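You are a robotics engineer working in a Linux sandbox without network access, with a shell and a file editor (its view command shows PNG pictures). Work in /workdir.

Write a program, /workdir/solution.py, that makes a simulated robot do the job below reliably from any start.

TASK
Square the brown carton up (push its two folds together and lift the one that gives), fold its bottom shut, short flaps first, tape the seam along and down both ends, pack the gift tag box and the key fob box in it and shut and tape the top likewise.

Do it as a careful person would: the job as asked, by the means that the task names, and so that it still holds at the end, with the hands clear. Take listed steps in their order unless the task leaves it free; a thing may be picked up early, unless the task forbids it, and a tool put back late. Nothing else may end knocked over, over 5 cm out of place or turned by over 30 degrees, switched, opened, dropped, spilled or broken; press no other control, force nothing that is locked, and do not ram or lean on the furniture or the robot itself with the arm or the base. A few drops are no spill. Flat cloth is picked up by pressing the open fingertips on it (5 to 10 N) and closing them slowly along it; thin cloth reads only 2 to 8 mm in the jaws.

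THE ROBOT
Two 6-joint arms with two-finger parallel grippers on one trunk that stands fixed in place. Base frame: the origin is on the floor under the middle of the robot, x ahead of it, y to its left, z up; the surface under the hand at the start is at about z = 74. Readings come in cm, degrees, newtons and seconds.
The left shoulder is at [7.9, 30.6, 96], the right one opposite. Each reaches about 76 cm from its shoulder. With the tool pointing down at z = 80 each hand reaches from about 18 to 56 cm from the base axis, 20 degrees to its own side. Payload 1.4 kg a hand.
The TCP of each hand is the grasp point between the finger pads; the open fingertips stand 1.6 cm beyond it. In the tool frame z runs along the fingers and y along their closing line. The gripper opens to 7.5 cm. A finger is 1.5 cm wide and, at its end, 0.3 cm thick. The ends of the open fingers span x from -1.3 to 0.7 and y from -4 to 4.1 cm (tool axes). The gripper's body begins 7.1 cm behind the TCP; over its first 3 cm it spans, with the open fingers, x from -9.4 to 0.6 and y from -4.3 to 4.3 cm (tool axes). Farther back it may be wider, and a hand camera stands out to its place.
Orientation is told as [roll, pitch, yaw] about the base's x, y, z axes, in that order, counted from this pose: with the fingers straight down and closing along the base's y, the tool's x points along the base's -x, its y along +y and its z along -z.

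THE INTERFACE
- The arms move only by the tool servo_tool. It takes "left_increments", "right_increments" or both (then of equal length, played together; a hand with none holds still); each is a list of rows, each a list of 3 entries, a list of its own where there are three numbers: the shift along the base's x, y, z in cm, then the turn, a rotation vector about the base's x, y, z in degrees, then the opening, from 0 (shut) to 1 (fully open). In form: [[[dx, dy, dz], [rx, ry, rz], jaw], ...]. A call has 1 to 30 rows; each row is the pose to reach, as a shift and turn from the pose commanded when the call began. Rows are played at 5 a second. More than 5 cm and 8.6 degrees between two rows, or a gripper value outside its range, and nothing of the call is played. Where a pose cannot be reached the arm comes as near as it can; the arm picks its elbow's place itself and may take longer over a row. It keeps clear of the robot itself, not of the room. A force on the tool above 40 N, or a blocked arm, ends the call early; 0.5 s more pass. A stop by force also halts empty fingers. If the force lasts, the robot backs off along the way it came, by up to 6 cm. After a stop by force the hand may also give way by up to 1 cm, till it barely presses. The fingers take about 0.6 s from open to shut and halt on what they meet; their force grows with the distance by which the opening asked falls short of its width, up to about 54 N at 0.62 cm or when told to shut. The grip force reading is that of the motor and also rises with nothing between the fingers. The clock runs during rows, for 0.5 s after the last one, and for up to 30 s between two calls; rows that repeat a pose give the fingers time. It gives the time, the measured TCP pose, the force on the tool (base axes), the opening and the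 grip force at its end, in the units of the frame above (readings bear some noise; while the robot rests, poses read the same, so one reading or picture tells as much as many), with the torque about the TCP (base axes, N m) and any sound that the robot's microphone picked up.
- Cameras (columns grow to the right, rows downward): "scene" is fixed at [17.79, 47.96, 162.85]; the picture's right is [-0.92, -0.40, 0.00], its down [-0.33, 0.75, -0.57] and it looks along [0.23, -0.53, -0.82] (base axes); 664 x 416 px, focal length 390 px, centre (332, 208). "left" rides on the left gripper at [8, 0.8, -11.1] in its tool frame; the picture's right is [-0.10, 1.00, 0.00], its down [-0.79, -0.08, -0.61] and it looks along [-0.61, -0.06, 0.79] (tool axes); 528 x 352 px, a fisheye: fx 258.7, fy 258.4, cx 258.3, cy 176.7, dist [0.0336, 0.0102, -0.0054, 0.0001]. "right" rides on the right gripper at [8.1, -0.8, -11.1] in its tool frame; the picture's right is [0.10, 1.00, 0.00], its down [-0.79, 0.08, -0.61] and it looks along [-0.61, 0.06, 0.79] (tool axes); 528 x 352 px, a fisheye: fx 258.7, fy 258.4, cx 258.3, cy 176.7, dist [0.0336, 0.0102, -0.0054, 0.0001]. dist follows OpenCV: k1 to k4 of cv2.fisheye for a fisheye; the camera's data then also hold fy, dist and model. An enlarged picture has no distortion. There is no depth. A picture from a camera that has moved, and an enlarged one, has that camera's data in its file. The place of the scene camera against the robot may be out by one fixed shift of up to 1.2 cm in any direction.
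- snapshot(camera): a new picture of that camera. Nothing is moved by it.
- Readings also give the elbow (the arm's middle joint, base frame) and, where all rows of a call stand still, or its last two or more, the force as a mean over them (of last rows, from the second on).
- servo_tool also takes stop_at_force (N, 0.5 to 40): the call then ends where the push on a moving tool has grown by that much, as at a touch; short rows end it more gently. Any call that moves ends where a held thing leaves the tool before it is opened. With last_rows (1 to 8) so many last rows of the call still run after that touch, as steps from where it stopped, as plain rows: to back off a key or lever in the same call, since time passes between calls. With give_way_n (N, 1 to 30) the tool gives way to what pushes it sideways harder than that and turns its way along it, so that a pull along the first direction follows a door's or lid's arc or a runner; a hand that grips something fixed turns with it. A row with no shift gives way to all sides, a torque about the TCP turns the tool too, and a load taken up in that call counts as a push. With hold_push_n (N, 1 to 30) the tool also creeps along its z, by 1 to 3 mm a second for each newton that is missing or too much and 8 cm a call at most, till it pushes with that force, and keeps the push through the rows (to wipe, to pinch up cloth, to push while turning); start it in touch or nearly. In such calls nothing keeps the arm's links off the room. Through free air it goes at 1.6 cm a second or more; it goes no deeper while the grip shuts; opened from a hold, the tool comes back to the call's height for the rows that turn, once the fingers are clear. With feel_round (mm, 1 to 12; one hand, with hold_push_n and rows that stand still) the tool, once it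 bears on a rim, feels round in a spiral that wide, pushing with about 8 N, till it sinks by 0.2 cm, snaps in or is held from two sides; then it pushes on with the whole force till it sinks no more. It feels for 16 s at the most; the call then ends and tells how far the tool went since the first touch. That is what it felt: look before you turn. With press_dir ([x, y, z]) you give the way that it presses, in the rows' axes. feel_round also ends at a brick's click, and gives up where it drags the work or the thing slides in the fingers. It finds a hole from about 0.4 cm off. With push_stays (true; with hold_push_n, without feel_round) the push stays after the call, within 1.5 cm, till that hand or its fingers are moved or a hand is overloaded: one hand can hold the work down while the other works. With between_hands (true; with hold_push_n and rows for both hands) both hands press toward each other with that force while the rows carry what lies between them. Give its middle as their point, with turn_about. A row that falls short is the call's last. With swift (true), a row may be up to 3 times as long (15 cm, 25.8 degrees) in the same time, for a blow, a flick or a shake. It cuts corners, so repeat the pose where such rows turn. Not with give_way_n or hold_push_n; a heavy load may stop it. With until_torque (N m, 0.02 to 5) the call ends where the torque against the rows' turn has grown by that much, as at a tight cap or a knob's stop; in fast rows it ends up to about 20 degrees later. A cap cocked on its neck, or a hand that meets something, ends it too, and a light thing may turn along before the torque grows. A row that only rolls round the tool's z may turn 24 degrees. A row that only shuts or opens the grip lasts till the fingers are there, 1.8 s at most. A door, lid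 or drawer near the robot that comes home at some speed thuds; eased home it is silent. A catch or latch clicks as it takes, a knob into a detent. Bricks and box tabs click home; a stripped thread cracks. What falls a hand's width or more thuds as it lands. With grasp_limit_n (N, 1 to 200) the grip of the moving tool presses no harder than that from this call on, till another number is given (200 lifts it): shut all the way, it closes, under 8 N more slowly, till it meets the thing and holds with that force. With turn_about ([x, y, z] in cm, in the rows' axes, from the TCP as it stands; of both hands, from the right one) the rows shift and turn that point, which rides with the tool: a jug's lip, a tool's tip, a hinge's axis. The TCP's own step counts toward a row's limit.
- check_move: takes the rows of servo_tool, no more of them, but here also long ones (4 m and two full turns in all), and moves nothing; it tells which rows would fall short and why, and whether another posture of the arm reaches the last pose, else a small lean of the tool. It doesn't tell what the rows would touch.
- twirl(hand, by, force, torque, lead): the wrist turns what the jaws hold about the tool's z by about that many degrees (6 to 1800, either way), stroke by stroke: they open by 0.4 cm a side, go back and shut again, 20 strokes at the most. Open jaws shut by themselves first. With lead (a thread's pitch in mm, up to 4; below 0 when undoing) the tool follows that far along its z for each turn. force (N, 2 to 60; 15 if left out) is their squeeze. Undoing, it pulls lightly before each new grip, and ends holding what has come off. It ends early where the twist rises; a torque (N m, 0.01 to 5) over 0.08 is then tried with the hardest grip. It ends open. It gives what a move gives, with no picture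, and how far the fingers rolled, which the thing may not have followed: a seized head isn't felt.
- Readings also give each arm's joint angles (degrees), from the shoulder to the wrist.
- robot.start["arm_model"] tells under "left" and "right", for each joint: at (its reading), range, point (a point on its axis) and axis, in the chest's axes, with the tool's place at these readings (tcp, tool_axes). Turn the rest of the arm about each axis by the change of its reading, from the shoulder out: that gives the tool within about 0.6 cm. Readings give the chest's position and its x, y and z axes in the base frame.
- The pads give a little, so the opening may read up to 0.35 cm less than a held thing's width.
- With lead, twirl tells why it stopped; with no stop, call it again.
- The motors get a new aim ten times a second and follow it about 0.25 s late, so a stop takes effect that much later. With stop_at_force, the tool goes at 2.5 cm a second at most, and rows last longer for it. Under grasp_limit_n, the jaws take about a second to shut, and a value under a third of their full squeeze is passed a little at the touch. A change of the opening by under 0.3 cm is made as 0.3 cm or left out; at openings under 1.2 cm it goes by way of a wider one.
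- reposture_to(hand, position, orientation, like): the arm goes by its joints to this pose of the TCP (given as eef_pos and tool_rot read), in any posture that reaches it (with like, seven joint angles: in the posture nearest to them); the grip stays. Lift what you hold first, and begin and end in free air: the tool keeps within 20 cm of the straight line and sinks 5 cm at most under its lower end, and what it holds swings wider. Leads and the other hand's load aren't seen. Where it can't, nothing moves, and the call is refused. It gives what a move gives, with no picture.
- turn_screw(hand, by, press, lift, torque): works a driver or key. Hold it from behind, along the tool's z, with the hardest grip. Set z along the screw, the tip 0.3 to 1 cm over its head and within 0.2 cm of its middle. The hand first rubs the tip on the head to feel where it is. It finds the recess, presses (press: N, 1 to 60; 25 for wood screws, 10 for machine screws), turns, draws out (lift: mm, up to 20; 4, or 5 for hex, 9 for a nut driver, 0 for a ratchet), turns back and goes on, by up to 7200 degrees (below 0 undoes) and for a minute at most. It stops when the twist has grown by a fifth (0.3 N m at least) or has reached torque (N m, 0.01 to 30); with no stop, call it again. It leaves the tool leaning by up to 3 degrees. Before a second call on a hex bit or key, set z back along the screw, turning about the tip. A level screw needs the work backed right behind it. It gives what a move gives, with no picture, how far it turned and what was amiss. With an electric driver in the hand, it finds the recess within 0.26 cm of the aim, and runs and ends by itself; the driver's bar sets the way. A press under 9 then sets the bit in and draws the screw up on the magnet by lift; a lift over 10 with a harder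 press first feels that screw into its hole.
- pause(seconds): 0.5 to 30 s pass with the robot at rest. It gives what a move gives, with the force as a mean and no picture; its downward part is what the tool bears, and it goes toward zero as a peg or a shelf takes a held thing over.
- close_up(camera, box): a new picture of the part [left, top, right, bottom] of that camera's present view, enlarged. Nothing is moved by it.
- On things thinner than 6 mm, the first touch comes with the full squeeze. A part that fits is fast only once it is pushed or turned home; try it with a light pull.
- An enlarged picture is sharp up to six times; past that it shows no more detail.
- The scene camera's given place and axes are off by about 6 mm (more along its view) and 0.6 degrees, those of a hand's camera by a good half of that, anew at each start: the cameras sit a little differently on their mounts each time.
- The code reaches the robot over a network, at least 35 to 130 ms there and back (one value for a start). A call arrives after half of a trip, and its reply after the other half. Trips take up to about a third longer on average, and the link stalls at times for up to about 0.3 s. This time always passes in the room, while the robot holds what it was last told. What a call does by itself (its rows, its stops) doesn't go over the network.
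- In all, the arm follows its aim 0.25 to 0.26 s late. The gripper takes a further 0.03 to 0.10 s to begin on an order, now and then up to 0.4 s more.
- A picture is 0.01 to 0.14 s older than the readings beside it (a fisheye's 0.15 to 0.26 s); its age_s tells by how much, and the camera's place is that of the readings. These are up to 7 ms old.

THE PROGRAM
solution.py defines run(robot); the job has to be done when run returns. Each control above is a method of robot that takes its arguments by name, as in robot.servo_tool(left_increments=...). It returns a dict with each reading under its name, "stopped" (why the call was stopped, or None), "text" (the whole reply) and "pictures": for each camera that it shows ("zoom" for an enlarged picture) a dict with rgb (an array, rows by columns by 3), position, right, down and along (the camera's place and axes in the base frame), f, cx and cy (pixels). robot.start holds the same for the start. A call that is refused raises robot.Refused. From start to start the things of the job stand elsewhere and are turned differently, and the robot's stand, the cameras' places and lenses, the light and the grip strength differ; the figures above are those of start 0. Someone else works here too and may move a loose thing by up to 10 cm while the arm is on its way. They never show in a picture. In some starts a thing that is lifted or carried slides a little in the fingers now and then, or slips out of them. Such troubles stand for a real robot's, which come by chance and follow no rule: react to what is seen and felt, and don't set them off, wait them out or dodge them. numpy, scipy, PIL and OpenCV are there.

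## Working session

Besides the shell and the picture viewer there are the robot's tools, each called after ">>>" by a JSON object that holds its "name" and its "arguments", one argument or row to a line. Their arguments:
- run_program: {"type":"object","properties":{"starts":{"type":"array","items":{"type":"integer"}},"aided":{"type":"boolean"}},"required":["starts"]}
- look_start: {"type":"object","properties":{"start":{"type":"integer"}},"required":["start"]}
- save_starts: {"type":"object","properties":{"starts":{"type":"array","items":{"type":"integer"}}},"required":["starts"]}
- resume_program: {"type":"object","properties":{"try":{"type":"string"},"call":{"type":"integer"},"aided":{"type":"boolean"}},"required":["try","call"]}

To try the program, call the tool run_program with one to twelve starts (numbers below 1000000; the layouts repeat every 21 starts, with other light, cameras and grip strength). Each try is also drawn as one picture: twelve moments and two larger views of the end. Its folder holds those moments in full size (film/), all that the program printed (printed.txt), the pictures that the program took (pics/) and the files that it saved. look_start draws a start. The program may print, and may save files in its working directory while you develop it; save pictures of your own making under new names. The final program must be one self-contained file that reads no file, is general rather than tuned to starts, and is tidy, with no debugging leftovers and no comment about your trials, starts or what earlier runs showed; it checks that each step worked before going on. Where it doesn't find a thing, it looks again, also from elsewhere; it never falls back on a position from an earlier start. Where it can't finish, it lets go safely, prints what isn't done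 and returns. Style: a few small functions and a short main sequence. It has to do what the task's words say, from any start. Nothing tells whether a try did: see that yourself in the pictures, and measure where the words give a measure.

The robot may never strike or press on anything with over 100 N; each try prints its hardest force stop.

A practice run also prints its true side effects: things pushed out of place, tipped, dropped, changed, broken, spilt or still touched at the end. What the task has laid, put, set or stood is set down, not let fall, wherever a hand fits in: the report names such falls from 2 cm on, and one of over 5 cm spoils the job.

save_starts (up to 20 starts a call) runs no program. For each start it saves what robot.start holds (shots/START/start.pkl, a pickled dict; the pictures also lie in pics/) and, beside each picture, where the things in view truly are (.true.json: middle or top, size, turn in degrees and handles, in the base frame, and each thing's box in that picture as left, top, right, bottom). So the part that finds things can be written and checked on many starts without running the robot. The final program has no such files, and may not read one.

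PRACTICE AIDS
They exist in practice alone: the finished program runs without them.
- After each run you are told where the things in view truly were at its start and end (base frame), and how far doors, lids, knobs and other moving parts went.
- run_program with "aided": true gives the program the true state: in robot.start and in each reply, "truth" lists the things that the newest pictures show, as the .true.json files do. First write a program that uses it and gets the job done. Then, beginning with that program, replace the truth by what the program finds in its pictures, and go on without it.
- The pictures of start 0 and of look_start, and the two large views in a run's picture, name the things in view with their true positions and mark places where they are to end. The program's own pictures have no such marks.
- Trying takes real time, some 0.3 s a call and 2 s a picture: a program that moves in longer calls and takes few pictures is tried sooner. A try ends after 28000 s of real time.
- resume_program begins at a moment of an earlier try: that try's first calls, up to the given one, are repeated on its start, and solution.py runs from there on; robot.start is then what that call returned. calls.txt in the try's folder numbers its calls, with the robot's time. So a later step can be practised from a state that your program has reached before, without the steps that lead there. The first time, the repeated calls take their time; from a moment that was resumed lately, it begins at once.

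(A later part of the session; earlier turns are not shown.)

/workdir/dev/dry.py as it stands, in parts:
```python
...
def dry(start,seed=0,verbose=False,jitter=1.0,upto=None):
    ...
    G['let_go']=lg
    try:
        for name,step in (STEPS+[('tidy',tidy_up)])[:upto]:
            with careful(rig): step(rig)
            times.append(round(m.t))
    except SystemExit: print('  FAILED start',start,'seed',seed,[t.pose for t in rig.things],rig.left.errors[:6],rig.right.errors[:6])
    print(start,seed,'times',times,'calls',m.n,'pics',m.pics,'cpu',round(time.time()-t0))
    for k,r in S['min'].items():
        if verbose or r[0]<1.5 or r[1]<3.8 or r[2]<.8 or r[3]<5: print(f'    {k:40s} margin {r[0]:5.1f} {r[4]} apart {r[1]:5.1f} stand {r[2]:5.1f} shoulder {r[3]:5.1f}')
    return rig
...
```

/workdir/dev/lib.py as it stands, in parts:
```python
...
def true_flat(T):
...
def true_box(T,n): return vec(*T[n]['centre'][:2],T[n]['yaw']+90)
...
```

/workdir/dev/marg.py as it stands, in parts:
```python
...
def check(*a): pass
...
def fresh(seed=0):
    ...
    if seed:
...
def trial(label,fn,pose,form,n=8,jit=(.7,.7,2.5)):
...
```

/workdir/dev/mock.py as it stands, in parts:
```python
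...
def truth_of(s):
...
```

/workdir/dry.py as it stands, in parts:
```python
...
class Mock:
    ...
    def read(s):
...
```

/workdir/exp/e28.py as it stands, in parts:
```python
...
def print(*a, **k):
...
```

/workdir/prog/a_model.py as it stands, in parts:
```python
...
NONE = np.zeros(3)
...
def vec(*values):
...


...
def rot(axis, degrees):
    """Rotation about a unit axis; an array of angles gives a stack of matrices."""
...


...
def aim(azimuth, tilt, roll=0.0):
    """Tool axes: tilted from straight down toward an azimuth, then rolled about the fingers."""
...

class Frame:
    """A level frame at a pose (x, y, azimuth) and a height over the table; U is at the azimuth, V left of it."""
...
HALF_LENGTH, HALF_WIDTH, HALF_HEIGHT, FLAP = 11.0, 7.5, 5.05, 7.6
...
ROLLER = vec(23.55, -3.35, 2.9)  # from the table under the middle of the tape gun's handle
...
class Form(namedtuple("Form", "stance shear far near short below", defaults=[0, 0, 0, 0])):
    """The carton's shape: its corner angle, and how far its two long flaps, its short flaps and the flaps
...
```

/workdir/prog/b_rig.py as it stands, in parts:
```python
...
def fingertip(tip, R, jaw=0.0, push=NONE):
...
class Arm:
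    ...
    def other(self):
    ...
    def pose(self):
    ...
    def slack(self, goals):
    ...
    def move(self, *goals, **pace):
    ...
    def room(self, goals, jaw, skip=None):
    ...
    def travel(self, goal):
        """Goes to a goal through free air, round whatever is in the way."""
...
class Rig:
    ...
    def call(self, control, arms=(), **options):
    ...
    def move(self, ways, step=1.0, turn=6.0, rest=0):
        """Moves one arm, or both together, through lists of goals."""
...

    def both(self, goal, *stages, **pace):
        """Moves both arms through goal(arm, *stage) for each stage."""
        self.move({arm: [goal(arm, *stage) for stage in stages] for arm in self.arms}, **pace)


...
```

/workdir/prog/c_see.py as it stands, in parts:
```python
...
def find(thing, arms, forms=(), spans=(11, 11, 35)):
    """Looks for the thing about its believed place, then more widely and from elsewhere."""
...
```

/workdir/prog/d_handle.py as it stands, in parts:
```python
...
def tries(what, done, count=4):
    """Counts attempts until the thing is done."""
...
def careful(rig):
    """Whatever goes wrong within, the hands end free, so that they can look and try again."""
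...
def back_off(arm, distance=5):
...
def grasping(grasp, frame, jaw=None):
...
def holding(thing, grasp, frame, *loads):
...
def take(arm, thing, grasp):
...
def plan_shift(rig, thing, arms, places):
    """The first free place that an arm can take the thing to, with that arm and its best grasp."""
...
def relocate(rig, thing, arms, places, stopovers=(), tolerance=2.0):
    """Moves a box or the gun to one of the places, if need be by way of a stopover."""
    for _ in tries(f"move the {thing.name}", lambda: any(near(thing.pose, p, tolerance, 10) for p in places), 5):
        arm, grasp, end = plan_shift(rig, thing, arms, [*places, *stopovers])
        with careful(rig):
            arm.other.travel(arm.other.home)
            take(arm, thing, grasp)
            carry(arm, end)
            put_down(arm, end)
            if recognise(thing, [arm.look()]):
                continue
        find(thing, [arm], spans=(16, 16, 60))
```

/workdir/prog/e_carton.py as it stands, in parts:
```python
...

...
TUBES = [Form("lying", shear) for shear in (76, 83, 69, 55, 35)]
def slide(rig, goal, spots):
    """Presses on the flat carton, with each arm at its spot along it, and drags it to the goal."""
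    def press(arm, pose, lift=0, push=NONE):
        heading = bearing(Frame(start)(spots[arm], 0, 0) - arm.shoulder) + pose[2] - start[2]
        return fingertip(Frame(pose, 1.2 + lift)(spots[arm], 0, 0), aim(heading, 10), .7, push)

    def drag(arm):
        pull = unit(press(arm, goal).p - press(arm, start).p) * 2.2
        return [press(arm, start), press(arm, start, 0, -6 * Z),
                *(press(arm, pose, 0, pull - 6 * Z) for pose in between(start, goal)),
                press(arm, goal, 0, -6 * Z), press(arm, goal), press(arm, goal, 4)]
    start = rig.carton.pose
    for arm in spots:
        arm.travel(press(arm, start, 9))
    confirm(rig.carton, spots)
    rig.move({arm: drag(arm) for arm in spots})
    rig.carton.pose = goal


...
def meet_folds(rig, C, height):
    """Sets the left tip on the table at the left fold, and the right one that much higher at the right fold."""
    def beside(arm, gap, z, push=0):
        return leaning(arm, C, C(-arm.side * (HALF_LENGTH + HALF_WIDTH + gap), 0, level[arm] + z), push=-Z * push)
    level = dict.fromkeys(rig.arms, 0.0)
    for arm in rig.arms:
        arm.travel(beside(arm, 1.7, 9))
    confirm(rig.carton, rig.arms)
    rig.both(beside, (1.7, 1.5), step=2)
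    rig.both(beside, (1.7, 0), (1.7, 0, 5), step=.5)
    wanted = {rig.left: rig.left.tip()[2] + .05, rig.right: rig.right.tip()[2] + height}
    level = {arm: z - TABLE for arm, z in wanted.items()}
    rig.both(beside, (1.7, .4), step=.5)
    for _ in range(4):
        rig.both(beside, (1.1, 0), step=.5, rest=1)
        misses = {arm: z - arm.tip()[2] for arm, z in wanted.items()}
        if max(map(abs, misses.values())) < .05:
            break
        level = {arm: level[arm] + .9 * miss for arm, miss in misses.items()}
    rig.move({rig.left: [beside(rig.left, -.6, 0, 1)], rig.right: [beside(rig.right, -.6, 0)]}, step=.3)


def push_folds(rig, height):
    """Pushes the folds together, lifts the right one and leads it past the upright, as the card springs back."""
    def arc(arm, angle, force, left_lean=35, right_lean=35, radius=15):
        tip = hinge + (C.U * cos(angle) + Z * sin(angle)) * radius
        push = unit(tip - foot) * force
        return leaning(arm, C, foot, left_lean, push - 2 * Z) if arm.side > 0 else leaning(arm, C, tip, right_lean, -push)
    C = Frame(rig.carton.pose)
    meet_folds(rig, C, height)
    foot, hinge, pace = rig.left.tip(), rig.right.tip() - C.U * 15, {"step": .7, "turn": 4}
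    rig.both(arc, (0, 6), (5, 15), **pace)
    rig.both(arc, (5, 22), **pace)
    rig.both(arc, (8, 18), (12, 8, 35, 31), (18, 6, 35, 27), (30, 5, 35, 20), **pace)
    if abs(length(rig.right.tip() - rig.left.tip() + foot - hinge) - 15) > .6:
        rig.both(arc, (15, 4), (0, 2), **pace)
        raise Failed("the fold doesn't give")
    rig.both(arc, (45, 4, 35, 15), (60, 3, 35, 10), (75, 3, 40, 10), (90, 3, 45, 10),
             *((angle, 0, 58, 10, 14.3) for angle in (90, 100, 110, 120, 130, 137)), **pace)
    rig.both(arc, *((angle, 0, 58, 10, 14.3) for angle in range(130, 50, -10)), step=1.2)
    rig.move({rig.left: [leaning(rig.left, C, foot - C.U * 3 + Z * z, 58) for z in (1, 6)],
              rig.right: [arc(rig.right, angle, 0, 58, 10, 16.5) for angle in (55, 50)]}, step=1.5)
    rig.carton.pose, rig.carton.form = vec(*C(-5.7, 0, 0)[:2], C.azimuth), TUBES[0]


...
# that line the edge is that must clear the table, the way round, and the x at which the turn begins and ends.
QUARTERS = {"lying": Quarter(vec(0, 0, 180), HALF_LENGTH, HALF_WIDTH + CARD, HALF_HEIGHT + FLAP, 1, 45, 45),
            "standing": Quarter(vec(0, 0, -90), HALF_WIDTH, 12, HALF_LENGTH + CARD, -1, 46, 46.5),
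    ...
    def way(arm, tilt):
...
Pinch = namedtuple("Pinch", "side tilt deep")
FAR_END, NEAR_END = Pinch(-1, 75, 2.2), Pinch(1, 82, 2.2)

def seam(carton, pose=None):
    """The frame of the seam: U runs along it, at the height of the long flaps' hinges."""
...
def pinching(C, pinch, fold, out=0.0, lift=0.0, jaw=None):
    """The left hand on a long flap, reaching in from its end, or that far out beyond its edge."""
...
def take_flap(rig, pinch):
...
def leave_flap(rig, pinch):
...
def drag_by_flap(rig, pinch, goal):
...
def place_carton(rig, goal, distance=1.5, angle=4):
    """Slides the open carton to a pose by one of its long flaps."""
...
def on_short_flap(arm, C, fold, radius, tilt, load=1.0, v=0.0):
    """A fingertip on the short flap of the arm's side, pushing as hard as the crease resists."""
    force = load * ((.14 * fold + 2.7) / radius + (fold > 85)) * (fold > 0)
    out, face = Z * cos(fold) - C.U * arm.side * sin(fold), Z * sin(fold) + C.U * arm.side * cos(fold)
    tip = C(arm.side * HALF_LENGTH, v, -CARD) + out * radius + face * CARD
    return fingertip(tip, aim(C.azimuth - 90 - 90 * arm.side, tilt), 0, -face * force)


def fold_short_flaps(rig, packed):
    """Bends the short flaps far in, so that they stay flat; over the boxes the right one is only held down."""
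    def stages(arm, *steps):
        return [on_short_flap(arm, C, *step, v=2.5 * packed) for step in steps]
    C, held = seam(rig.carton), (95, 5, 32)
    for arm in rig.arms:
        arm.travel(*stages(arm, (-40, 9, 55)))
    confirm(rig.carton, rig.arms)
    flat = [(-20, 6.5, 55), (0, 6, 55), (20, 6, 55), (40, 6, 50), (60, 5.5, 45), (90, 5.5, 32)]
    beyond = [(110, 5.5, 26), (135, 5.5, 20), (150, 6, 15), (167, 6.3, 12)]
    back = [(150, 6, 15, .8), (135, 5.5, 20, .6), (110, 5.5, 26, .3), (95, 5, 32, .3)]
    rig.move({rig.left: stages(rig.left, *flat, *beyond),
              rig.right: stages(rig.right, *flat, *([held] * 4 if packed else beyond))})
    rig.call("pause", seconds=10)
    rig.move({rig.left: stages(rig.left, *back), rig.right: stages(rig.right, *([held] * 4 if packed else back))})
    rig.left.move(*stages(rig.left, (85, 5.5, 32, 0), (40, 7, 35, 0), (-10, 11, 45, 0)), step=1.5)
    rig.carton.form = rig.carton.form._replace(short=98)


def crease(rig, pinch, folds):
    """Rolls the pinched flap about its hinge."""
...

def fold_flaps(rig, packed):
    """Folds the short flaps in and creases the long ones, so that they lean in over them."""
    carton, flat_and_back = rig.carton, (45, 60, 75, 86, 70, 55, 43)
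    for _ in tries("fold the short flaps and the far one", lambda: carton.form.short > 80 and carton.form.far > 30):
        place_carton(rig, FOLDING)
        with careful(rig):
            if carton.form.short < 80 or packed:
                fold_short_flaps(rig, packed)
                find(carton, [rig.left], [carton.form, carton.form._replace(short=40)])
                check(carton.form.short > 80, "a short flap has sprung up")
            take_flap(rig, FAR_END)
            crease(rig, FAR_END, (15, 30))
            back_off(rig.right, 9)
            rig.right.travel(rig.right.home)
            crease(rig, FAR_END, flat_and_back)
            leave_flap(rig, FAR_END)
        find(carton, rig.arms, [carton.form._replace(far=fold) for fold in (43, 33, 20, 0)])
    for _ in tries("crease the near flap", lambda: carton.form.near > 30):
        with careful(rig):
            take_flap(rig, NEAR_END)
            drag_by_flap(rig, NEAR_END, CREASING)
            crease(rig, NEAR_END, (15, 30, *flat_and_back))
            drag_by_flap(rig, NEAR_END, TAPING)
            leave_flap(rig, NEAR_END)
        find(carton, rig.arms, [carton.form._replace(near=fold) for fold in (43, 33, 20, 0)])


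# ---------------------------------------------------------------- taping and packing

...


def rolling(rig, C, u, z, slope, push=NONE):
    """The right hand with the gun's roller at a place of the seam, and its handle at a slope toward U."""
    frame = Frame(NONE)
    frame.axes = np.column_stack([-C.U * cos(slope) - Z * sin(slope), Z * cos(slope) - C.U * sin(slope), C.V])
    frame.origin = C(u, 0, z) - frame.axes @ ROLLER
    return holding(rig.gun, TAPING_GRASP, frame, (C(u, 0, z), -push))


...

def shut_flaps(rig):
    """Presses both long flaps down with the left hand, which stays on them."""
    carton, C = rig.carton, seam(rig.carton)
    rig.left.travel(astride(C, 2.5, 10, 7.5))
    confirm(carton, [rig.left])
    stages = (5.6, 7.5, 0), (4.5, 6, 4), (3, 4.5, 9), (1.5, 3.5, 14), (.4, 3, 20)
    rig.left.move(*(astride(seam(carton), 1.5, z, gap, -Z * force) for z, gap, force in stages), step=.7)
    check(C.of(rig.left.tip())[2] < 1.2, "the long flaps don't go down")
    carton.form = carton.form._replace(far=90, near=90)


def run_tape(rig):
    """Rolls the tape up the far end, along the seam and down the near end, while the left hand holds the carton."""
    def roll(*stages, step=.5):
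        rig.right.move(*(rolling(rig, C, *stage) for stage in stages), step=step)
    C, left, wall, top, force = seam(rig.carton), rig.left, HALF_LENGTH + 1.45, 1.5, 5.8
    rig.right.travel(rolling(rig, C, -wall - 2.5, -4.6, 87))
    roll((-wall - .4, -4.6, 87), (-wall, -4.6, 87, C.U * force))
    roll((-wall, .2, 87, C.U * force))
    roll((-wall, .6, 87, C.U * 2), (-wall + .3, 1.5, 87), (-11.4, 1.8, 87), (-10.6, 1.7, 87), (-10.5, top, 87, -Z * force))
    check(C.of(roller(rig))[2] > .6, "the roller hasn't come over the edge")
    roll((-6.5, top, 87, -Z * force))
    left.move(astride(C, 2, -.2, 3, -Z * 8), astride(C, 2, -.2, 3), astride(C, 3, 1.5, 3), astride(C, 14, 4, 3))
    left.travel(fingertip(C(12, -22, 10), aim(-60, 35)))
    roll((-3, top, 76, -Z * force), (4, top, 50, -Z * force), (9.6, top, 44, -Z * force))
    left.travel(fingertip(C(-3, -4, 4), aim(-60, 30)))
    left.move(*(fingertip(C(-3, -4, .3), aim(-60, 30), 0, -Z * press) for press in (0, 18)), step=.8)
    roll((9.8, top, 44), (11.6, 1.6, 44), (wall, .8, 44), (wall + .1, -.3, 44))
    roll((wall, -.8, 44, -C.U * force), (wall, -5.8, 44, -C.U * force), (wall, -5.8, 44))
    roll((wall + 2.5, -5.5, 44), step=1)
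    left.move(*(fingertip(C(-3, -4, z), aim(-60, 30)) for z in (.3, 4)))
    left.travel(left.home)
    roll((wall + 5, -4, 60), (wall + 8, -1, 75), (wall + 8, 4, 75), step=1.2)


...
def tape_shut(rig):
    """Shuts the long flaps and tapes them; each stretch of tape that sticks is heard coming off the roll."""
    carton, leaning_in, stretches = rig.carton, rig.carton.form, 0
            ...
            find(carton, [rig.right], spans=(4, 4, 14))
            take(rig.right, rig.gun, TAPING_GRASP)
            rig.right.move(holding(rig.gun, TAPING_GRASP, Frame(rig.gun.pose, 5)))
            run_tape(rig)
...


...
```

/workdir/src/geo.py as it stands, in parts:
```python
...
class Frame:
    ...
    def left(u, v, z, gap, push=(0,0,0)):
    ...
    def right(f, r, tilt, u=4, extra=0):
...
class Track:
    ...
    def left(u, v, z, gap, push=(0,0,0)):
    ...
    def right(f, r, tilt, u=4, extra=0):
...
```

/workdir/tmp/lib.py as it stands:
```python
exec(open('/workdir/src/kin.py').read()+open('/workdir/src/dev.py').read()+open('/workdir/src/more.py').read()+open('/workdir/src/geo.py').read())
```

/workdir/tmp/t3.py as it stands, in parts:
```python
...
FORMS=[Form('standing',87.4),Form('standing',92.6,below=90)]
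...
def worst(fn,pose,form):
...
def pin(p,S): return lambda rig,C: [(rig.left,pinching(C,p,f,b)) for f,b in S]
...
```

```bash
cd /workdir; python3 - <<'E'
p='prog/e_carton.py'; s=open(p).read()
s=s.replace('Pinch(-1, 75, 2.2)','Pinch(-1, 74, 2.2)')
s=s.replace('''SQUARING, FOLDING, CREASING = vec(44.3, -7, -90), vec(46, 0, 88), vec(47, -7, 110)
TAPING, PACKING, STAGING, GUN_REST = vec(45.3, -1.5, 163), vec(42.5, 4, 90), vec(42, 26, 0), vec(47, -44, -100)''',
'''SQUARING, MIDDLE, CREASING = vec(44.3, -7, -90), vec(42.5, 0, 90), vec(51.5, -20.5, 96)
TAPING, STAGING, GUN_REST = vec(45.3, -1.5, 163), vec(42, 26, 0), vec(47, -46, -102)''')
s=s.replace('PACKING','MIDDLE').replace('FOLDING','MIDDLE')
s=s.replace('HALF_HEIGHT + FLAP, 1, 45, 45)','HALF_HEIGHT + FLAP, 1, 45, 42.5)')
s=s.replace('aim(C.azimuth - 90 - 90 * arm.side, tilt), 0, -face * force)','aim(C.azimuth - 90 - arm.side * (93 - tilt / 4), tilt), 0, -face * force)')
s=s.replace('(-40, 9, 55)','(-35, 9, 55)')
a=s.index('def fold_flaps('); b=s.index('# ---------------------------------------------------------------- taping and packing')
s=s[:a]+'''def set_crease(rig, pinch):
    """Bends the pinched flap flat, so that it stays leaning in."""
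    crease(rig, pinch, (45, 60, 72, 85))
    rig.call("pause", seconds=5)
    crease(rig, pinch, (70, 55, 43))


def fold_flaps(rig, packed):
    """Folds the short flaps in and creases the long ones, so that they lean in over them."""
    carton = rig.carton
    for _ in tries("fold the short flaps and the far one", lambda: carton.form.short > 80 and carton.form.far > 30):
        place_carton(rig, MIDDLE, 2, 4)
        with careful(rig):
            if carton.form.short < 80 or packed:
                fold_short_flaps(rig, packed)
                find(carton, [rig.left], [carton.form, carton.form._replace(short=40)])
                check(carton.form.short > 80, "a short flap has sprung up")
            take_flap(rig, FAR_END)
            crease(rig, FAR_END, (15, 32))
            back_off(rig.right, 9)
            rig.right.travel(rig.right.home)
            drag_by_flap(rig, FAR_END, CREASING)
            set_crease(rig, FAR_END)
            leave_flap(rig, FAR_END)
        find(carton, rig.arms, [carton.form._replace(far=fold) for fold in (43, 33, 20, 0)])
    for _ in tries("crease the near flap", lambda: carton.form.near > 30):
        with careful(rig):
            rig.right.travel(rig.right.home)
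            take_flap(rig, NEAR_END)
            drag_by_flap(rig, NEAR_END, CREASING)
            crease(rig, NEAR_END, (15, 30))
            set_crease(rig, NEAR_END)
            drag_by_flap(rig, NEAR_END, TAPING)
            leave_flap(rig, NEAR_END)
        find(carton, rig.arms, [carton.form._replace(near=fold) for fold in (43, 33, 20, 0)])


'''+s[b:]
open(p,'w').write(s)
E
(python3 dev/dry.py [13,0,1] [0,1] > tmp/d1.txt 2>&1 &  python3 dev/dry.py [10,8,19] [2,3] > tmp/d2.txt 2>&1; wait); cat tmp/d1.txt tmp/d2.txt | cut -c1-220
```

```text
Trouble: the right arm can't reach all of the way to [21.  6. 95.]
   at ['tape_shut:378', 'run_tape:353', 'roll:339', 'move:70', 'move:190', 'check:31']
  FAILED start 13 seed 0 [array([ 44.98,  -2.14, 163.06]), array([  47.2 ,  -46.43, -102.53])] [0. 0. 0. 0. 0. 0.] [0. 0. 0. 0. 0. 0.]
13 0 times [40, 176, 222, 345, 458, 635, 734] calls 374 pics 100 cpu 29
    shut_bott fold_short_flaps:256           margin  28.7 l4 apart   2.6 stand  22.9 shoulder  30.8
    shut_bott fold_short_flaps:259           margin  28.9 l4 apart   1.4 stand  23.0 shoulder  33.6
    shut_bott fold_short_flaps:260           margin  20.4 l4 apart   3.6 stand  24.1 shoulder  33.6
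    shut_top fold_short_flaps:256            margin  35.3 r5 apart   3.4 stand  19.8 shoulder  28.7
    shut_top fold_short_flaps:259            margin  46.1 l4 apart   3.2 stand  20.2 shoulder  31.6
Trouble: the right arm can't reach all of the way to [22.  6. 95.]
   at ['tape_shut:378', 'run_tape:353', 'roll:339', 'move:70', 'move:190', 'check:31']
  FAILED start 13 seed 1 [array([ 45.61,  -1.67, 162.07]), array([  47.21,  -46.36, -101.87])] [ 0.96  0.32 -0.04 -2.61  2.45  6.21] [ 0.3  -0.37  0.56  2.71 -0.48  1.6 ]
13 1 times [41, 172, 219, 358, 472, 647, 746] calls 381 pics 104 cpu 30
    shut_bott fold_short_flaps:256           margin  25.6 l4 apart   2.4 stand  22.1 shoulder  29.6
    shut_bott fold_short_flaps:259           margin  25.8 l4 apart   1.3 stand  22.9 shoulder  32.5
    shut_bott fold_short_flaps:260           margin  20.3 l4 apart   3.2 stand  24.1 shoulder  31.7
    shut_top fold_short_flaps:256            margin  35.5 r5 apart   3.3 stand  18.3 shoulder  27.8
    shut_top fold_short_flaps:259            margin  42.4 l4 apart   3.0 stand  19.3 shoulder  30.5
Trouble: it didn't work to move the gift tag box
   at ['dry:53', 'make_room:25', 'relocate:105', 'tries:11', 'check:31']
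  FAILED start 0 seed 0 [array([  43.97,  -33.06, -101.  ]), array([50.27, 12.03, -0.74]), array([ 58.62,  30.81, 180.04]), array([ 44.04, -58.04,   5.64])] [0. 0. 0. 0. 0. 0.] [0. 0. 0. 0. 0. 0.]
0 0 times [37] calls 88 pics 27 cpu 4
Trouble: it didn't work to move the gift tag box
   at ['dry:53', 'make_room:25', 'relocate:105', 'tries:11', 'check:31']
  FAILED start 0 seed 1 [array([  43.97,  -33.06, -101.  ]), array([49.91, 11.8 , -1.7 ]), array([ 58.93,  30.79, 181.52]), array([ 44.53, -58.4 ,   5.33])] [-0.69  0.17  0.47 -4.41  1.07  1.75] [ 0.42  0.45  0.66 -4.44 
0 1 times [37] calls 88 pics 27 cpu 3
Trouble: the right arm can't reach all of the way to [22.  6. 95.]
   at ['tape_shut:378', 'run_tape:353', 'roll:339', 'move:70', 'move:190', 'check:31']
  FAILED start 1 seed 0 [array([ 45.56,  -1.29, 163.37]), array([  47.03,  -45.99, -102.51])] [0. 0. 0. 0. 0. 0.] [0. 0. 0. 0. 0. 0.]
1 0 times [38, 197, 243, 383, 495, 672, 770] calls 392 pics 108 cpu 34
    make_room travel<slide                   margin  10.8 l3 apart   0.7 stand  12.3 shoulder  18.4
    shut_bott fold_short_flaps:256           margin  27.7 l4 apart   2.6 stand  23.6 shoulder  31.6
    shut_bott fold_short_flaps:259           margin  27.9 l4 apart   1.4 stand  23.7 shoulder  34.2
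    shut_bott fold_short_flaps:260           margin  21.8 l4 apart   3.6 stand  24.7 shoulder  34.0
    shut_top fold_short_flaps:256            margin  35.1 l5 apart   3.4 stand  19.4 shoulder  28.5
    shut_top fold_short_flaps:259            margin  46.3 l4 apart   3.2 stand  19.4 shoulder  30.8
Trouble: the right arm can't reach all of the way to [21.  7. 95.]
   at ['tape_shut:378', 'run_tape:353', 'roll:339', 'move:70', 'move:190', 'check:31']
  FAILED start 1 seed 1 [array([ 44.87,  -1.31, 161.82]), array([  46.9 ,  -46.35, -101.49])] [-0.47 -1.22  0.36 -2.03  0.37  4.28] [ 0.64  0.42  0.41  3.82  0.96 -4.12]
1 1 times [38, 188, 236, 360, 473, 650, 749] calls 380 pics 104 cpu 28
    make_room travel<slide                   margin  11.8 l4 apart   1.6 stand  14.1 shoulder  18.2
    shut_bott fold_short_flaps:256           margin  26.6 l4 apart   3.1 stand  21.7 shoulder  29.2
    shut_bott fold_short_flaps:259           margin  26.8 l4 apart   2.0 stand  22.1 shoulder  32.1
Trouble: the right arm can't reach all of the way to [22.  7. 95.]
   at ['tape_shut:378', 'run_tape:353', 'roll:339', 'move:70', 'move:190', 'check:31']
  FAILED start 10 seed 2 [array([ 45.42,  -1.31, 161.99]), array([ 47.34, -46.41, -99.8 ])] [-0.61 -0.33  0.34  1.05  0.67  0.37] [ 0.86 -0.23  0.56  4.28  0.6  -2.9 ]
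10 2 times [38, 192, 240, 365, 480, 658, 758] calls 382 pics 104 cpu 34
    make_room travel<slide                   margin  13.9 r4 apart   0.3 stand  10.9 shoulder  18.4
    shut_bott fold_short_flaps:256           margin  29.6 l4 apart   2.6 stand  22.1 shoulder  29.8
    shut_bott fold_short_flaps:259           margin  29.8 l4 apart   1.6 stand  22.2 shoulder  32.1
    shut_bott fold_short_flaps:260           margin  23.6 l4 apart   3.3 stand  23.7 shoulder  32.1
    shut_top fold_short_flaps:256            margin  34.6 r5 apart   3.4 stand  19.7 shoulder  28.7
    shut_top fold_short_flaps:259            margin  45.9 l4 apart   3.5 stand  20.0 shoulder  30.6
Trouble: the right arm can't reach all of the way to [21.  7. 95.]
   at ['tape_shut:378', 'run_tape:353', 'roll:339', 'move:70', 'move:190', 'check:31']
  FAILED start 10 seed 3 [array([ 44.71,  -1.18, 162.68]), array([  46.42,  -45.78, -101.33])] [ 0.18 -0.11  0.67 -1.89  1.05  1.15] [ 0.61  0.29  0.11  1.92 -0.74  1.56]
10 3 times [38, 196, 242, 368, 481, 658, 758] calls 381 pics 104 cpu 37
    make_room travel<slide                   margin   8.6 r3 apart   0.3 stand   5.2 shoulder  14.7
    shut_bott fold_short_flaps:256           margin  27.7 l4 apart   2.4 stand  22.4 shoulder  29.9
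    shut_bott fold_short_flaps:259           margin  28.0 l4 apart   1.3 stand  22.7 shoulder  32.8
    shut_bott fold_short_flaps:260           margin  23.5 l4 apart   3.1 stand  24.2 shoulder  31.9
    shut_top fold_short_flaps:256            margin  36.2 r5 apart   3.1 stand  19.6 shoulder  28.9
    shut_top fold_short_flaps:259            margin  44.0 l4 apart   3.2 stand  19.9 shoulder  31.4
few views 0
Trouble: it didn't work to move the gift tag box
   at ['dry:53', 'make_room:25', 'relocate:105', 'tries:11', 'check:31']
  FAILED start 8 seed 2 [array([  53.71,  -40.97, -107.  ]), array([49.44, 12.33,  0.49]), array([ 59.07,  31.36, 362.32]), array([ 47.74, -62.6 ,   1.32])] [-0.17 -0.91 -0.83 -4.24 -0.57  1.85] [-1.01  0.14 -0.38  3.1  
8 2 times [31] calls 84 pics 24 cpu 3
few views 0
Trouble: it didn't work to move the gift tag box
   at ['dry:53', 'make_room:25', 'relocate:105', 'tries:11', 'check:31']
  FAILED start 8 seed 3 [array([  53.71,  -40.97, -107.  ]), array([49.92, 12.03,  0.23]), array([ 59.12,  30.34, 359.03]), array([ 46.89, -63.52,   0.06])] [ 0.71  0.16 -0.89 -1.88  0.7  -0.37] [ 0.32 -0.18  0.55  3.72 
8 3 times [31] calls 84 pics 24 cpu 3
Trouble: the right arm can't reach all of the way to [23.  6. 95.]
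   at ['tape_shut:378', 'run_tape:353', 'roll:339', 'move:70', 'move:190', 'check:31']
  FAILED start 19 seed 2 [array([ 46.41,  -1.58, 163.34]), array([  46.54,  -46.11, -102.07])] [-0.82 -0.39  0.53 -1.78 -0.38 -1.76] [ 0.44  0.78  0.04  2.7  -0.28 -2.39]
19 2 times [38, 175, 222, 348, 460, 652, 752] calls 380 pics 104 cpu 35
    shut_bott fold_short_flaps:256           margin  26.6 l4 apart   2.9 stand  23.0 shoulder  30.9
    shut_bott fold_short_flaps:259           margin  26.8 l4 apart   1.9 stand  23.0 shoulder  33.4
    shut_bott fold_short_flaps:260           margin  21.5 l4 apart   3.5 stand  24.2 shoulder  33.4
    shut_top fold_short_flaps:256            margin  33.7 l5 apart   3.6 stand  17.6 shoulder  26.9
    shut_top fold_short_flaps:259            margin  43.8 l4 apart   3.7 stand  18.6 shoulder  29.4
Trouble: the right arm can't reach all of the way to [44.  0. 86.]
   at ['square_up:98', 'push_folds:84', 'both:198', 'move:190', 'check:31']
  FAILED start 19 seed 3 [array([ 44.04,  -7.02, -89.33]), array([ 59.47,  21.11, -11.87]), array([ 58.83,  31.64, 181.65]), array([  46.92,  -45.88, -102.85])] [ 0.84 -1.08  0.38 -2.27  1.94 -1.14] [ 0.27  0.23 -0.33 -3
19 3 times [38, 178] calls 109 pics 40 cpu 6
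```

```bash
cd /workdir; python3 - <<'E'
p='prog/e_carton.py'; s=open(p).read()
s=s.replace('''*((angle, 0, 58, 10, 14.3) for angle in (90, 100, 110, 120, 130, 137)), **pace)
    rig.both(arc, *((angle, 0, 58, 10, 14.3) for angle in range(130, 50, -10)), step=1.2)''','''*((angle, 0, 58, angle / 3 - 20, 14.3) for angle in (90, 100, 110, 120, 130, 137)), **pace)
    rig.both(arc, *((angle, 0, 58, max(10, angle / 3 - 20), 14.3) for angle in range(130, 50, -10)), step=1.2)''')
s=s.replace('''    for arm in spots:
        arm.travel(press(arm, start, 9))
''','''    rig.travel({arm: press(arm, start, 9) for arm in spots})
''').replace('''    for arm in rig.arms:
        arm.travel(beside(arm, 1.7, 9))
''','''    rig.travel({arm: beside(arm, 1.7, 9) for arm in rig.arms})
''').replace('''    for arm in rig.arms:
        arm.travel(way(arm, tilt)[0])
''','''    rig.travel({arm: way(arm, tilt)[0] for arm in rig.arms})
''').replace('''    for arm in rig.arms:
        check(arm.slack(ways[arm]) >= 0, "the carton is out of reach for turning")
        arm.travel(ways[arm][0])
''','''    check(all(arm.slack(ways[arm]) >= 0 for arm in rig.arms), "the carton is out of reach for turning")
    rig.travel({arm: way[0] for arm, way in ways.items()})
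''').replace('''    for arm in rig.arms:
        arm.travel(*stages(arm, (-35, 9, 55)))
''','''    rig.travel({arm: stages(arm, (-35, 9, 55))[0] for arm in rig.arms})
''')
open(p,'w').write(s)
p='prog/b_rig.py'; s=open(p).read()
s=s.replace('''    def both(self''','''    def travel(self, goals):
        """Takes the arms to their goals one after the other; one that is in the way makes room."""
        arms = sorted(goals, key=lambda arm: -arm.room([goals[arm]], 1.0)[0])
        if arms[0].room([goals[arms[0]]], 1.0)[0] < 1.5:
            arms[0].other.travel(arms[0].other.home)
        for arm in arms:
            arm.travel(goals[arm])

    def both(self''')
open(p,'w').write(s)
p='dev/dry.py'; s=open(p).read()
s=s.replace("r[1]<3.8 or","r[1]<(3.8 if 'fold_short' not in k else 1) or")
open(p,'w').write(s)
E
cat > tmp/t5.py <<'E'
exec(open('/workdir/dev/marg.py').read())
def tape(rig):
    shut_flaps(rig); rig.right.held,rig.right.grasp=rig.gun,TAPING_GRASP; run_tape(rig)
def leave(rig):
    rig.left.move(pinching(seam(rig.carton),NEAR_END,43)); leave_flap(rig,NEAR_END)
for p in [(47,-1.5,163),(49,-1.5,163),(49,1,163),(51,1,163),(49,1,158),(49,3,166)]:
    trial('tape',tape,p,Form('standing',92.6,43,43,98,90),n=10); trial('   leave',leave,p,Form('standing',92.6,43,43,98,90),n=10)
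rig,_=fresh(); rig.carton.pose=vec(44,-33,-101); rig.fobs.pose=vec(58.6,30.8,180); rig.tags.pose=vec(50.3,12,0)
for place in [(59,21,-12),(59,20,-12),(58,19,-15),(60,21,-10)]:
  print(place,[(round(rig.left.slack(g:=[grasping(gr,Frame(place,l)) for l in (0,4,8)])),rig.left.room(g,rig.tags.jaw,rig.tags).min().round(1)) for gr in rig.tags.grasps[::2]])
E
time python3 tmp/t5.py | sed 's/np.float64//g'; sed -n 337,360p prog/e_carton.py | cut -c1-60 | cat -n | sed 's/^ *//' | head -30
```

```text
tape (47, -1.5, 163) margin -2.4/-7.3 r4@348 apart 5.2/3.6@347 stand 4.7/4.0@349 sh 18.4/16.6@349
   leave (47, -1.5, 163) margin 3.9/-0.4 l4@5 apart 22.5/19.5@5 stand 3.6/2.2@5 sh 22.2/20.5@203
tape (49, -1.5, 163) margin -2.3/-7.2 r4@348 apart 5.2/3.3@347 stand 5.7/5.2@349 sh 18.4/17.5@349
   leave (49, -1.5, 163) margin 5.6/1.0 l4@5 apart 23.2/20.2@5 stand 5.4/3.9@5 sh 23.6/21.8@203
tape (49, 1, 163) margin 0.2/-4.9 r4@348 apart 5.1/2.6@347 stand 5.8/5.2@349 sh 18.4/18.0@351
   leave (49, 1, 163) margin 2.1/-2.7 l4@5 apart 24.8/21.8@5 stand 5.4/3.9@5 sh 22.0/20.1@203
tape (51, 1, 163) margin 0.6/-21.7 r3@336 apart 5.1/2.3@347 stand 7.2/6.7@349 sh 18.4/18.0@351
   leave (51, 1, 163) margin 4.2/-0.8 l4@5 apart 25.5/22.6@5 stand 7.3/5.4@5 sh 23.6/21.6@203
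tape (49, 1, 158) margin 3.8/-1.5 r4@348 apart 3.3/0.7@347 stand 6.0/5.5@349 sh 18.4/18.0@351
   leave (49, 1, 158) margin -0.2/-5.5 l4@5 apart 25.7/22.6@5 stand 6.1/4.0@5 sh 22.0/19.8@203
tape (49, 3, 166) margin 0.2/-21.6 r3@336 apart 5.2/3.0@347 stand 5.7/5.2@349 sh 18.4/18.0@351
   leave (49, 3, 166) margin 0.9/-3.7 l4@5 apart 25.5/22.6@5 stand 5.1/3.8@5 sh 21.0/19.1@203
(59, 21, -12) [(39, (2.6)), (-20, (2.9)), (64, (2.0)), (-20, (2.1)), (48, (1.3)), (-20, (1.6)), (-26, (0.6)), (-37, (2.4))]
(59, 20, -12) [(38, (3.4)), (-20, (3.5)), (64, (2.8)), (-20, (3.0)), (49, (1.9)), (-20, (2.3)), (-26, (1.3)), (-37, (2.7))]
(58, 19, -15) [(41, (3.5)), (-4, (3.5)), (66, (3.4)), (-20, (3.1)), (48, (2.0)), (-20, (2.6)), (-26, (2.6)), (-37, (3.2))]
(60, 21, -10) [(35, (2.6)), (-20, (2.9)), (61, (2.1)), (-20, (2.0)), (50, (1.3)), (-20, (1.4)), (-26, (0.2)), (-37, (2.0))]
1	    roll((-wall - .4, -4.6, 87), (-wall, -4.6, 87, C.U * for
2	    roll((-wall, .2, 87, C.U * force))
3	    roll((-wall, .6, 87, C.U * 2), (-wall + .3, 1.5, 87), (-
4	    check(C.of(roller(rig))[2] > .6, "the roller hasn't come
5	    roll((-6.5, top, 87, -Z * force))
6	    left.move(astride(C, 2, -.2, 3, -Z * 8), astride(C, 2, -
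7	    left.travel(fingertip(C(12, -22, 10), aim(-60, 35)))
8	    roll((-3, top, 76, -Z * force), (4, top, 50, -Z * force)
9	    left.travel(fingertip(C(-3, -4, 4), aim(-60, 30)))
10	    left.move(*(fingertip(C(-3, -4, .3), aim(-60, 30), 0, -Z
11	    roll((9.8, top, 44), (11.6, 1.6, 44), (wall, .8, 44), (w
12	    roll((wall, -.8, 44, -C.U * force), (wall, -5.8, 44, -C.
13	    roll((wall + 2.5, -5.5, 44), step=1)
14	    left.move(*(fingertip(C(-3, -4, z), aim(-60, 30)) for z 
15	    left.travel(left.home)
16	    roll((wall + 5, -4, 60), (wall + 8, -1, 75), (wall + 8, 
17	
18	
19	def roller(rig):
20	    p, R = rig.right.pose()
21	    return p + R @ TAPING_GRASP[1].T @ (ROLLER - TAPING_GRAS
22	
23	
24	def tape_shut(rig):
real	0m5.339s
user	0m5.019s
sys	0m0.110s
```

```bash
cd /workdir; python3 - <<'E'
p='prog/d_handle.py'; s=open(p).read()
s=s.replace('''        arm, grasp, end = plan_shift(rig, thing, arms, [*places, *stopovers])
        with careful(rig):
            arm.other.travel(arm.other.home)
''','''        rig.travel({arm: arm.home for arm in rig.arms})
        arm, grasp, end = plan_shift(rig, thing, arms, [*places, *stopovers])
        with careful(rig):
''')
open(p,'w').write(s)
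E
cat > tmp/t5.py <<'E'
__name__='x'; exec(open('/workdir/tmp/t3.py').read())
wall=12.45
def gun(fin): return lambda rig,C: [(rig.right,rolling(rig,C,*s)) for s in [(-wall-2.5,-4.6,87),(-wall+.3,1.5,87),(wall,-5.8,fin,-C.U*5.8),(wall+2,-5.5,fin)]]
hold=lambda rig,C: [(rig.left,fingertip(C(-3,-4,z),aim(-60,30),0,-Z*f)) for z,f in ((4,0),(.3,18))]
for form in FORMS:
  res=[]
  for beta in (0,6,12,18):
    TAPING_GRASP=vec(3,0,2.4),aim(0,beta,180)
    for p in product((43,45,47,49),(-5,-2,1),(159,163,167)):
      a=[worst(gun(44),p,form),worst(pin(Pinch(1,78,2.2),((43,0),(43,4.5))),p,form),worst(hold,p,form)]
      res.append((min(a)[0],beta,p,[F%x for x in a]))
  for r in sorted(res)[::-1][:10]: print(r[1:])
  print()
E
time python3 tmp/t5.py
```

```text
(0, (43, 1, 159), [' 16 r3@1', ' 13 l3@0', ' 15 l3@0'])
(0, (43, 1, 163), [' 13 r3@1', ' 15 l3@0', ' 15 l3@0'])
(0, (43, -2, 163), [' 12 r3@3', ' 20 l3@1', ' 12 l3@0'])
(6, (43, -2, 159), [' 12 r3@1', ' 18 l3@1', ' 11 l3@0'])
(0, (43, -2, 159), [' 16 r3@3', ' 18 l3@1', ' 11 l3@0'])
(6, (43, 1, 159), [' 11 r3@1', ' 13 l3@0', ' 15 l3@0'])
(0, (45, 1, 159), [' 11 r3@1', ' 15 l3@0', ' 10 l3@0'])
(0, (43, -2, 167), [' 10 r3@3', ' 23 l3@1', ' 13 l3@0'])
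(0, (43, 1, 167), ['  9 r3@1', ' 17 l3@1', ' 16 l3@0'])
(6, (43, -5, 163), ['  8 r3@1', ' 26 l3@1', '  8 l3@0'])

(12, (45, -5, 159), ['  8 r3@3', '  8 l4@0', ' 12 l3@0'])
(18, (43, -5, 159), [' 10 r3@1', '  7 l4@0', ' 16 l3@0'])
(12, (43, -5, 159), ['  7 r3@2', '  7 l4@0', ' 16 l3@0'])
(6, (47, -5, 159), ['  6 r3@3', '  9 l4@0', '  7 l3@0'])
(6, (45, -2, 163), ['  6 r3@3', '  6 l4@0', ' 17 l3@0'])
(12, (43, -2, 163), ['  8 r3@3', '  6 l4@0', ' 20 l3@0'])
(12, (45, -2, 163), ['  5 r3@0', '  6 l4@0', ' 17 l3@0'])
(6, (43, -2, 163), ['  5 r3@3', '  6 l4@0', ' 20 l3@0'])
(6, (45, -5, 159), ['  5 r3@3', '  8 l4@0', ' 12 l3@0'])
(12, (43, 1, 167), ['  5 r3@0', '  5 l4@0', ' 24 l3@0'])

real	0m7.543s
user	0m7.260s
sys	0m0.059s
```

```bash
cd /workdir; python3 - <<'E'
p='prog/e_carton.py'; s=open(p).read()
s=s.replace('Pinch(1, 82, 2.2)','Pinch(1, 74, 2.2)').replace('vec(51.5, -20.5, 96)','vec(51.5, -19.5, 97.5)').replace('vec(45.3, -1.5, 163)','vec(45.2, -2.2, 163)')
s=s.replace('''TAPING_GRASP = vec(3, 0, 2.4), aim(0, 0, 180)


def rolling(rig, C, u, z, slope, push=NONE):''','''WALL, TOP = HALF_LENGTH + 1.45, 1.5  # where the roller's axis is as it runs on an end wall and on the top


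def rolling(gun, grasp, C, u, z, slope, push=NONE):''')
s=s.replace('''    return holding(rig.gun, TAPING_GRASP, frame, (C(u, 0, z), -push))
''','''    return holding(gun, grasp, frame, (C(u, 0, z), -push))


def taping_grasp(rig):
    """The grasp on the gun's handle that leaves the arm most play at both ends of the carton."""
    def play(grasp):
        ends = (-WALL - 2.5, -4.6, 87), (-WALL, TOP, 87), (WALL, -5.8, 44, -C.U * 6), (WALL + 2.5, -5.5, 44)
        return rig.right.slack([rolling(rig.gun, grasp, C, *end) for end in ends])
    C = seam(rig.carton)
    return max(((vec(3, 0, 2.4), aim(0, tilt, 180)) for tilt in range(0, 19, 3)), key=play)
''')
a=s.index('def run_tape('); b=s.index('def tape_shut(')
t=s[a:b]
t=t.replace('rolling(rig, C,','rolling(rig.gun, rig.right.grasp, C,').replace('C, left, wall, top, force = seam(rig.carton), rig.left, HALF_LENGTH + 1.45, 1.5, 5.8','C, left, force = seam(rig.carton), rig.left, 5.8')
import re
head,rest=t.split('rig.left, 5.8')
rest=re.sub(r'\bwall\b','WALL',rest); rest=re.sub(r'\btop\b','TOP',rest)
rest=rest.replace('''    p, R = rig.right.pose()
    return p + R @ TAPING_GRASP[1].T @ (ROLLER - TAPING_GRASP[0])''','''    (p, R), (place, axes) = rig.right.pose(), rig.right.grasp
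    return p + R @ axes.T @ (ROLLER - place)''')
s=s[:a]+head+'rig.left, 5.8'+rest+s[b:]
s=s.replace('''            take(rig.right, rig.gun, TAPING_GRASP)
''','''            grasp = taping_grasp(rig)
            take(rig.right, rig.gun, grasp)
''').replace('holding(rig.gun, TAPING_GRASP','holding(rig.gun, grasp')
open(p,'w').write(s)
E
cat > dry2.sh <<'E'
#!/bin/bash
cd /workdir; (python3 dev/dry.py "$1" "$3" $4 > tmp/d1.txt 2>&1 &  python3 dev/dry.py "$2" "$3" $4 > tmp/d2.txt 2>&1; wait); cat tmp/d1.txt tmp/d2.txt | cut -c1-200
E
chmod +x dry2.sh; ./dry2.sh [0,1,2,3,4] [5,6,7,8,19] [3]
```

```text
0 3 times [37, 229, 275, 399, 509, 692, 789, 899, 929] calls 424 pics 111 cpu 28
1 3 times [38, 198, 244, 369, 476, 658, 756, 865, 895] calls 413 pics 109 cpu 26
2 3 times [45, 192, 239, 361, 469, 653, 751, 861, 892] calls 403 pics 105 cpu 23
Trouble: the left arm can't reach [49.  1. 97.]
   at ['tape_shut:383', 'run_tape:354', 'travel:124', 'check:31']
  FAILED start 3 seed 3 [array([ 45.59,  -3.14, 162.39]), array([ 58.83,  20.98, 167.9 ]), array([58.51, 30.99,  1.83]), array([  47.14,  -46.05, -101.56])] [-0.46 -0.27 -0.52 -3.86  1.62 -2.62] [-0.6
3 3 times [39, 197, 243, 367] calls 205 pics 62 cpu 15
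Trouble: no hand can move the key fob box
   at ['dry:53', 'make_room:24', 'relocate:107', 'plan_shift:100']
  FAILED start 4 seed 3 [array([ 47.17, -23.31, -81.  ]), array([ 53.39,   2.18, -10.84]), array([ 57.22,  15.19, 262.64]), array([ 40.21, -55.34, -10.22])] [-0.65 -0.19 -0.04 -1.74 -0.55  0.88] [-0.0
4 3 times [39] calls 30 pics 15 cpu 3
    find_thin travel<find_things             margin   1.3 r4 apart  25.5 stand  16.2 shoulder  18.4
5 3 times [40, 189, 237, 359, 468, 653, 751, 861, 890] calls 405 pics 105 cpu 24
    find_thin travel<find_things             margin   0.3 r4 apart  16.9 stand  17.2 shoulder  18.4
6 3 times [45, 197, 244, 368, 478, 661, 759, 869, 899] calls 406 pics 105 cpu 25
7 3 times [37, 185, 231, 354, 465, 650, 748, 859, 888] calls 403 pics 105 cpu 23
few views 0
8 3 times [31, 218, 265, 387, 496, 678, 776, 887, 918] calls 419 pics 108 cpu 24
19 3 times [38, 188, 234, 358, 467, 652, 750, 859, 889] calls 404 pics 105 cpu 23
```

```bash
cd /workdir; python3 - <<'E'
p='prog/e_carton.py'; s=open(p).read()
s=s.replace('fingertip(C(-3, -4, 4), aim(-60, 30))','backing(C, 3)').replace('fingertip(C(-3, -4, .3), aim(-60, 30), 0, -Z * press)','backing(C, .3, press)').replace('fingertip(C(-3, -4, z), aim(-60, 30)) for z in (.3, 4)','backing(C, z) for z in (.3, 3)')
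s=s.replace('''def shut_flaps(''','''def backing(C, z, press=0):
    """A left fingertip on the far part of the top, beside the seam."""
    return fingertip(C(-2.5, -4.8, z), aim(-60, 32), 0, -Z * press)


def shut_flaps(''')
open(p,'w').write(s)
E
cat > tmp/t6.py <<'E'
exec(open('/workdir/dev/marg.py').read())
for st in range(20):
    T=truth_of(st); rig,_=fresh(); rig.tags.pose=true_box(T,'gift tag box'); rig.fobs.pose=true_box(T,'key fob box'); rig.carton.pose=true_flat(T) if 'brown carton' in T else vec(46,-30,-90)
    out=[]
    for b in (rig.tags,rig.fobs):
        r=[]
        for a in rig.arms:
          for i,gr in enumerate(b.grasps):
            g=[grasping(gr,Frame(b.pose,l)) for l in (0,4,8)]; s=a.slack(g)
            if s>0: r.append((min(s/15,a.room(g,b.jaw,b).min()/.7),a.name[0]+str(i),round(s),a.room(g,b.jaw,b).min().round(1)))
        out.append(f'{b.pose.round()} {max(r)[1:] if r else None}')
    print(st,*out,rig.carton.pose.round())
E
python3 tmp/t6.py | sed 's/np.float64//g'
```

```text
0 [64. -5. 39.] ('r4', 27, (2.9)) [ 58.   9. 149.] ('l5', 57, (2.9)) [  44.  -33. -101.]
1 [ 52.   2. 159.] ('l5', 63, (3.4)) [ 53.  13. -19.] ('l4', 59, (2.9)) [  43.  -24. -104.]
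2 [65. 11. 27.] ('l8', 31, (2.0)) [ 50.  19. -81.] ('l4', 42, (2.9)) [ 52. -19. -90.]
3 [ 52.  15. 178.] ('l1', 59, (3.5)) [46. 26. -5.] ('l0', 50, (2.8)) [ 50. -14. -76.]
4 [53.  2. -8.] ('l4', 57, (3.7)) [ 57.  15. 261.] None [ 47. -23. -81.]
5 [ 52.  -3. 111.] ('l5', 46, (2.2)) [ 54.  12. -52.] ('l4', 62, (2.9)) [ 46. -30. -90.]
6 [ 61.   9. -70.] ('l4', 19, (-0.1)) [ 52.  20. -90.] ('l13', 26, (2.8)) [ 51. -19. -90.]
7 [ 53.  11. -21.] ('l0', 50, (3.5)) [ 44.  24. 242.] ('l1', 41, (2.7)) [ 53. -17. -95.]
8 [62. -7. 38.] ('r8', 60, (2.0)) [ 51.   6. 262.] ('r5', 32, (2.9)) [  54.  -41. -107.]
9 [ 55.   7. 197.] ('l5', 48, (3.7)) [ 54.  21. 152.] ('l5', 59, (2.9)) [ 51. -19. -78.]
10 [56. 15. 18.] ('l4', 59, (3.7)) [ 39.  27. 181.] ('l3', 52, (2.8)) [ 51. -11. -45.]
11 [ 51.  -4. -18.] ('l4', 51, (3.7)) [ 53.  10. 235.] ('l1', 13, (1.5)) [ 46. -29. -86.]
12 [ 63.  -0. 172.] ('l9', 41, (2.0)) [51. 11. 70.] ('r4', 29, (2.7)) [ 49. -23. -79.]
13 [62.  8. 21.] ('l8', 41, (2.0)) [ 48.  22. -45.] ('l0', 61, (2.8)) [ 45. -19. -90.]
14 [58.  4. -4.] ('l4', 42, (3.7)) [ 60.  15. 155.] ('l5', 55, (2.9)) [  50.  -24. -114.]
15 [56.  5. -2.] ('l4', 52, (2.2)) [58. 16. 42.] ('l4', 35, (0.8)) [  44.  -23. -107.]
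16 [52. 12.  9.] ('l4', 62, (3.5)) [ 34.  26. -65.] ('l2', 42, (2.8)) [ 40. -12. -89.]
17 [ 54.  13. -23.] ('l4', 62, (3.4)) [ 55.  26. -60.] ('l4', 48, (2.9)) [ 49. -13. -85.]
18 [ 59.  10. 178.] ('l5', 52, (3.7)) [42. 21.  2.] ('l2', 49, (2.8)) [ 47. -17. -93.]
19 [57.  1.  5.] ('r8', 58, (2.0)) [49. 13. 94.] ('l5', 44, (2.9)) [ 47. -24. -88.]
```

```bash
cd /workdir; cat > tmp/t6.py <<'E'
exec(open('/workdir/dev/marg.py').read())
rig,_=fresh(); b=rig.tags
def best(pose,skews,offs,tilts=(0,15,30,45,60,70)):
    r=[]
    for a,sk,off,t,way in product(rig.arms,skews,offs,tilts,(0,180)):
        gr=(b.balance+Z*1.5-rot(Z,way)@X*off,aim(way+sk,t))
        r.append((round(a.slack([grasping(gr,Frame(pose,l)) for l in (0,6)])),a.name[0],sk,off,t))
    return max(r)
for pose in [(57,15,-99),(61,9,-70),(60,10,-90),(60,20,-95),(63,0,-90),(63,5,-100),(56,22,-100)]:
    print(pose,best(pose,(0,),(1.5,)),best(pose,(0,),(4,)),best(pose,(-15,15),(1.5,)),best(pose,(-15,15),(4,)),best(pose,(-22,22),(4.5,)))
E
python3 tmp/t6.py | sed 's/np.float64//g'
```

```text
(57, 15, -99) (20, 'r', 0, 1.5, 70) (29, 'r', 0, 4, 70) (35, 'r', -15, 1.5, 70) (42, 'r', -15, 4, 70) (47, 'r', -22, 4.5, 70)
(61, 9, -70) (39, 'l', 0, 1.5, 60) (37, 'l', 0, 4, 60) (51, 'l', 15, 1.5, 60) (49, 'l', 15, 4, 60) (55, 'l', 22, 4.5, 60)
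(60, 10, -90) (-2, 'l', 0, 1.5, 70) (-4, 'r', 0, 4, 70) (35, 'l', 15, 1.5, 60) (33, 'l', 15, 4, 60) (38, 'r', -22, 4.5, 70)
(60, 20, -95) (-20, 'r', 0, 1.5, 70) (-20, 'r', 0, 4, 70) (17, 'l', 15, 1.5, 70) (7, 'r', -15, 4, 70) (24, 'l', 22, 4.5, 60)
(63, 0, -90) (-20, 'r', 0, 1.5, 70) (-20, 'r', 0, 4, 70) (26, 'r', -15, 1.5, 70) (28, 'r', -15, 4, 70) (38, 'r', -22, 4.5, 70)
(63, 5, -100) (10, 'r', 0, 1.5, 70) (18, 'r', 0, 4, 70) (32, 'r', -15, 1.5, 70) (38, 'r', -15, 4, 70) (45, 'r', -22, 4.5, 70)
(56, 22, -100) (4, 'l', 0, 1.5, 0) (13, 'r', 0, 4, 70) (24, 'l', -15, 1.5, 60) (28, 'r', -15, 4, 70) (33, 'r', -22, 4.5, 70)
```

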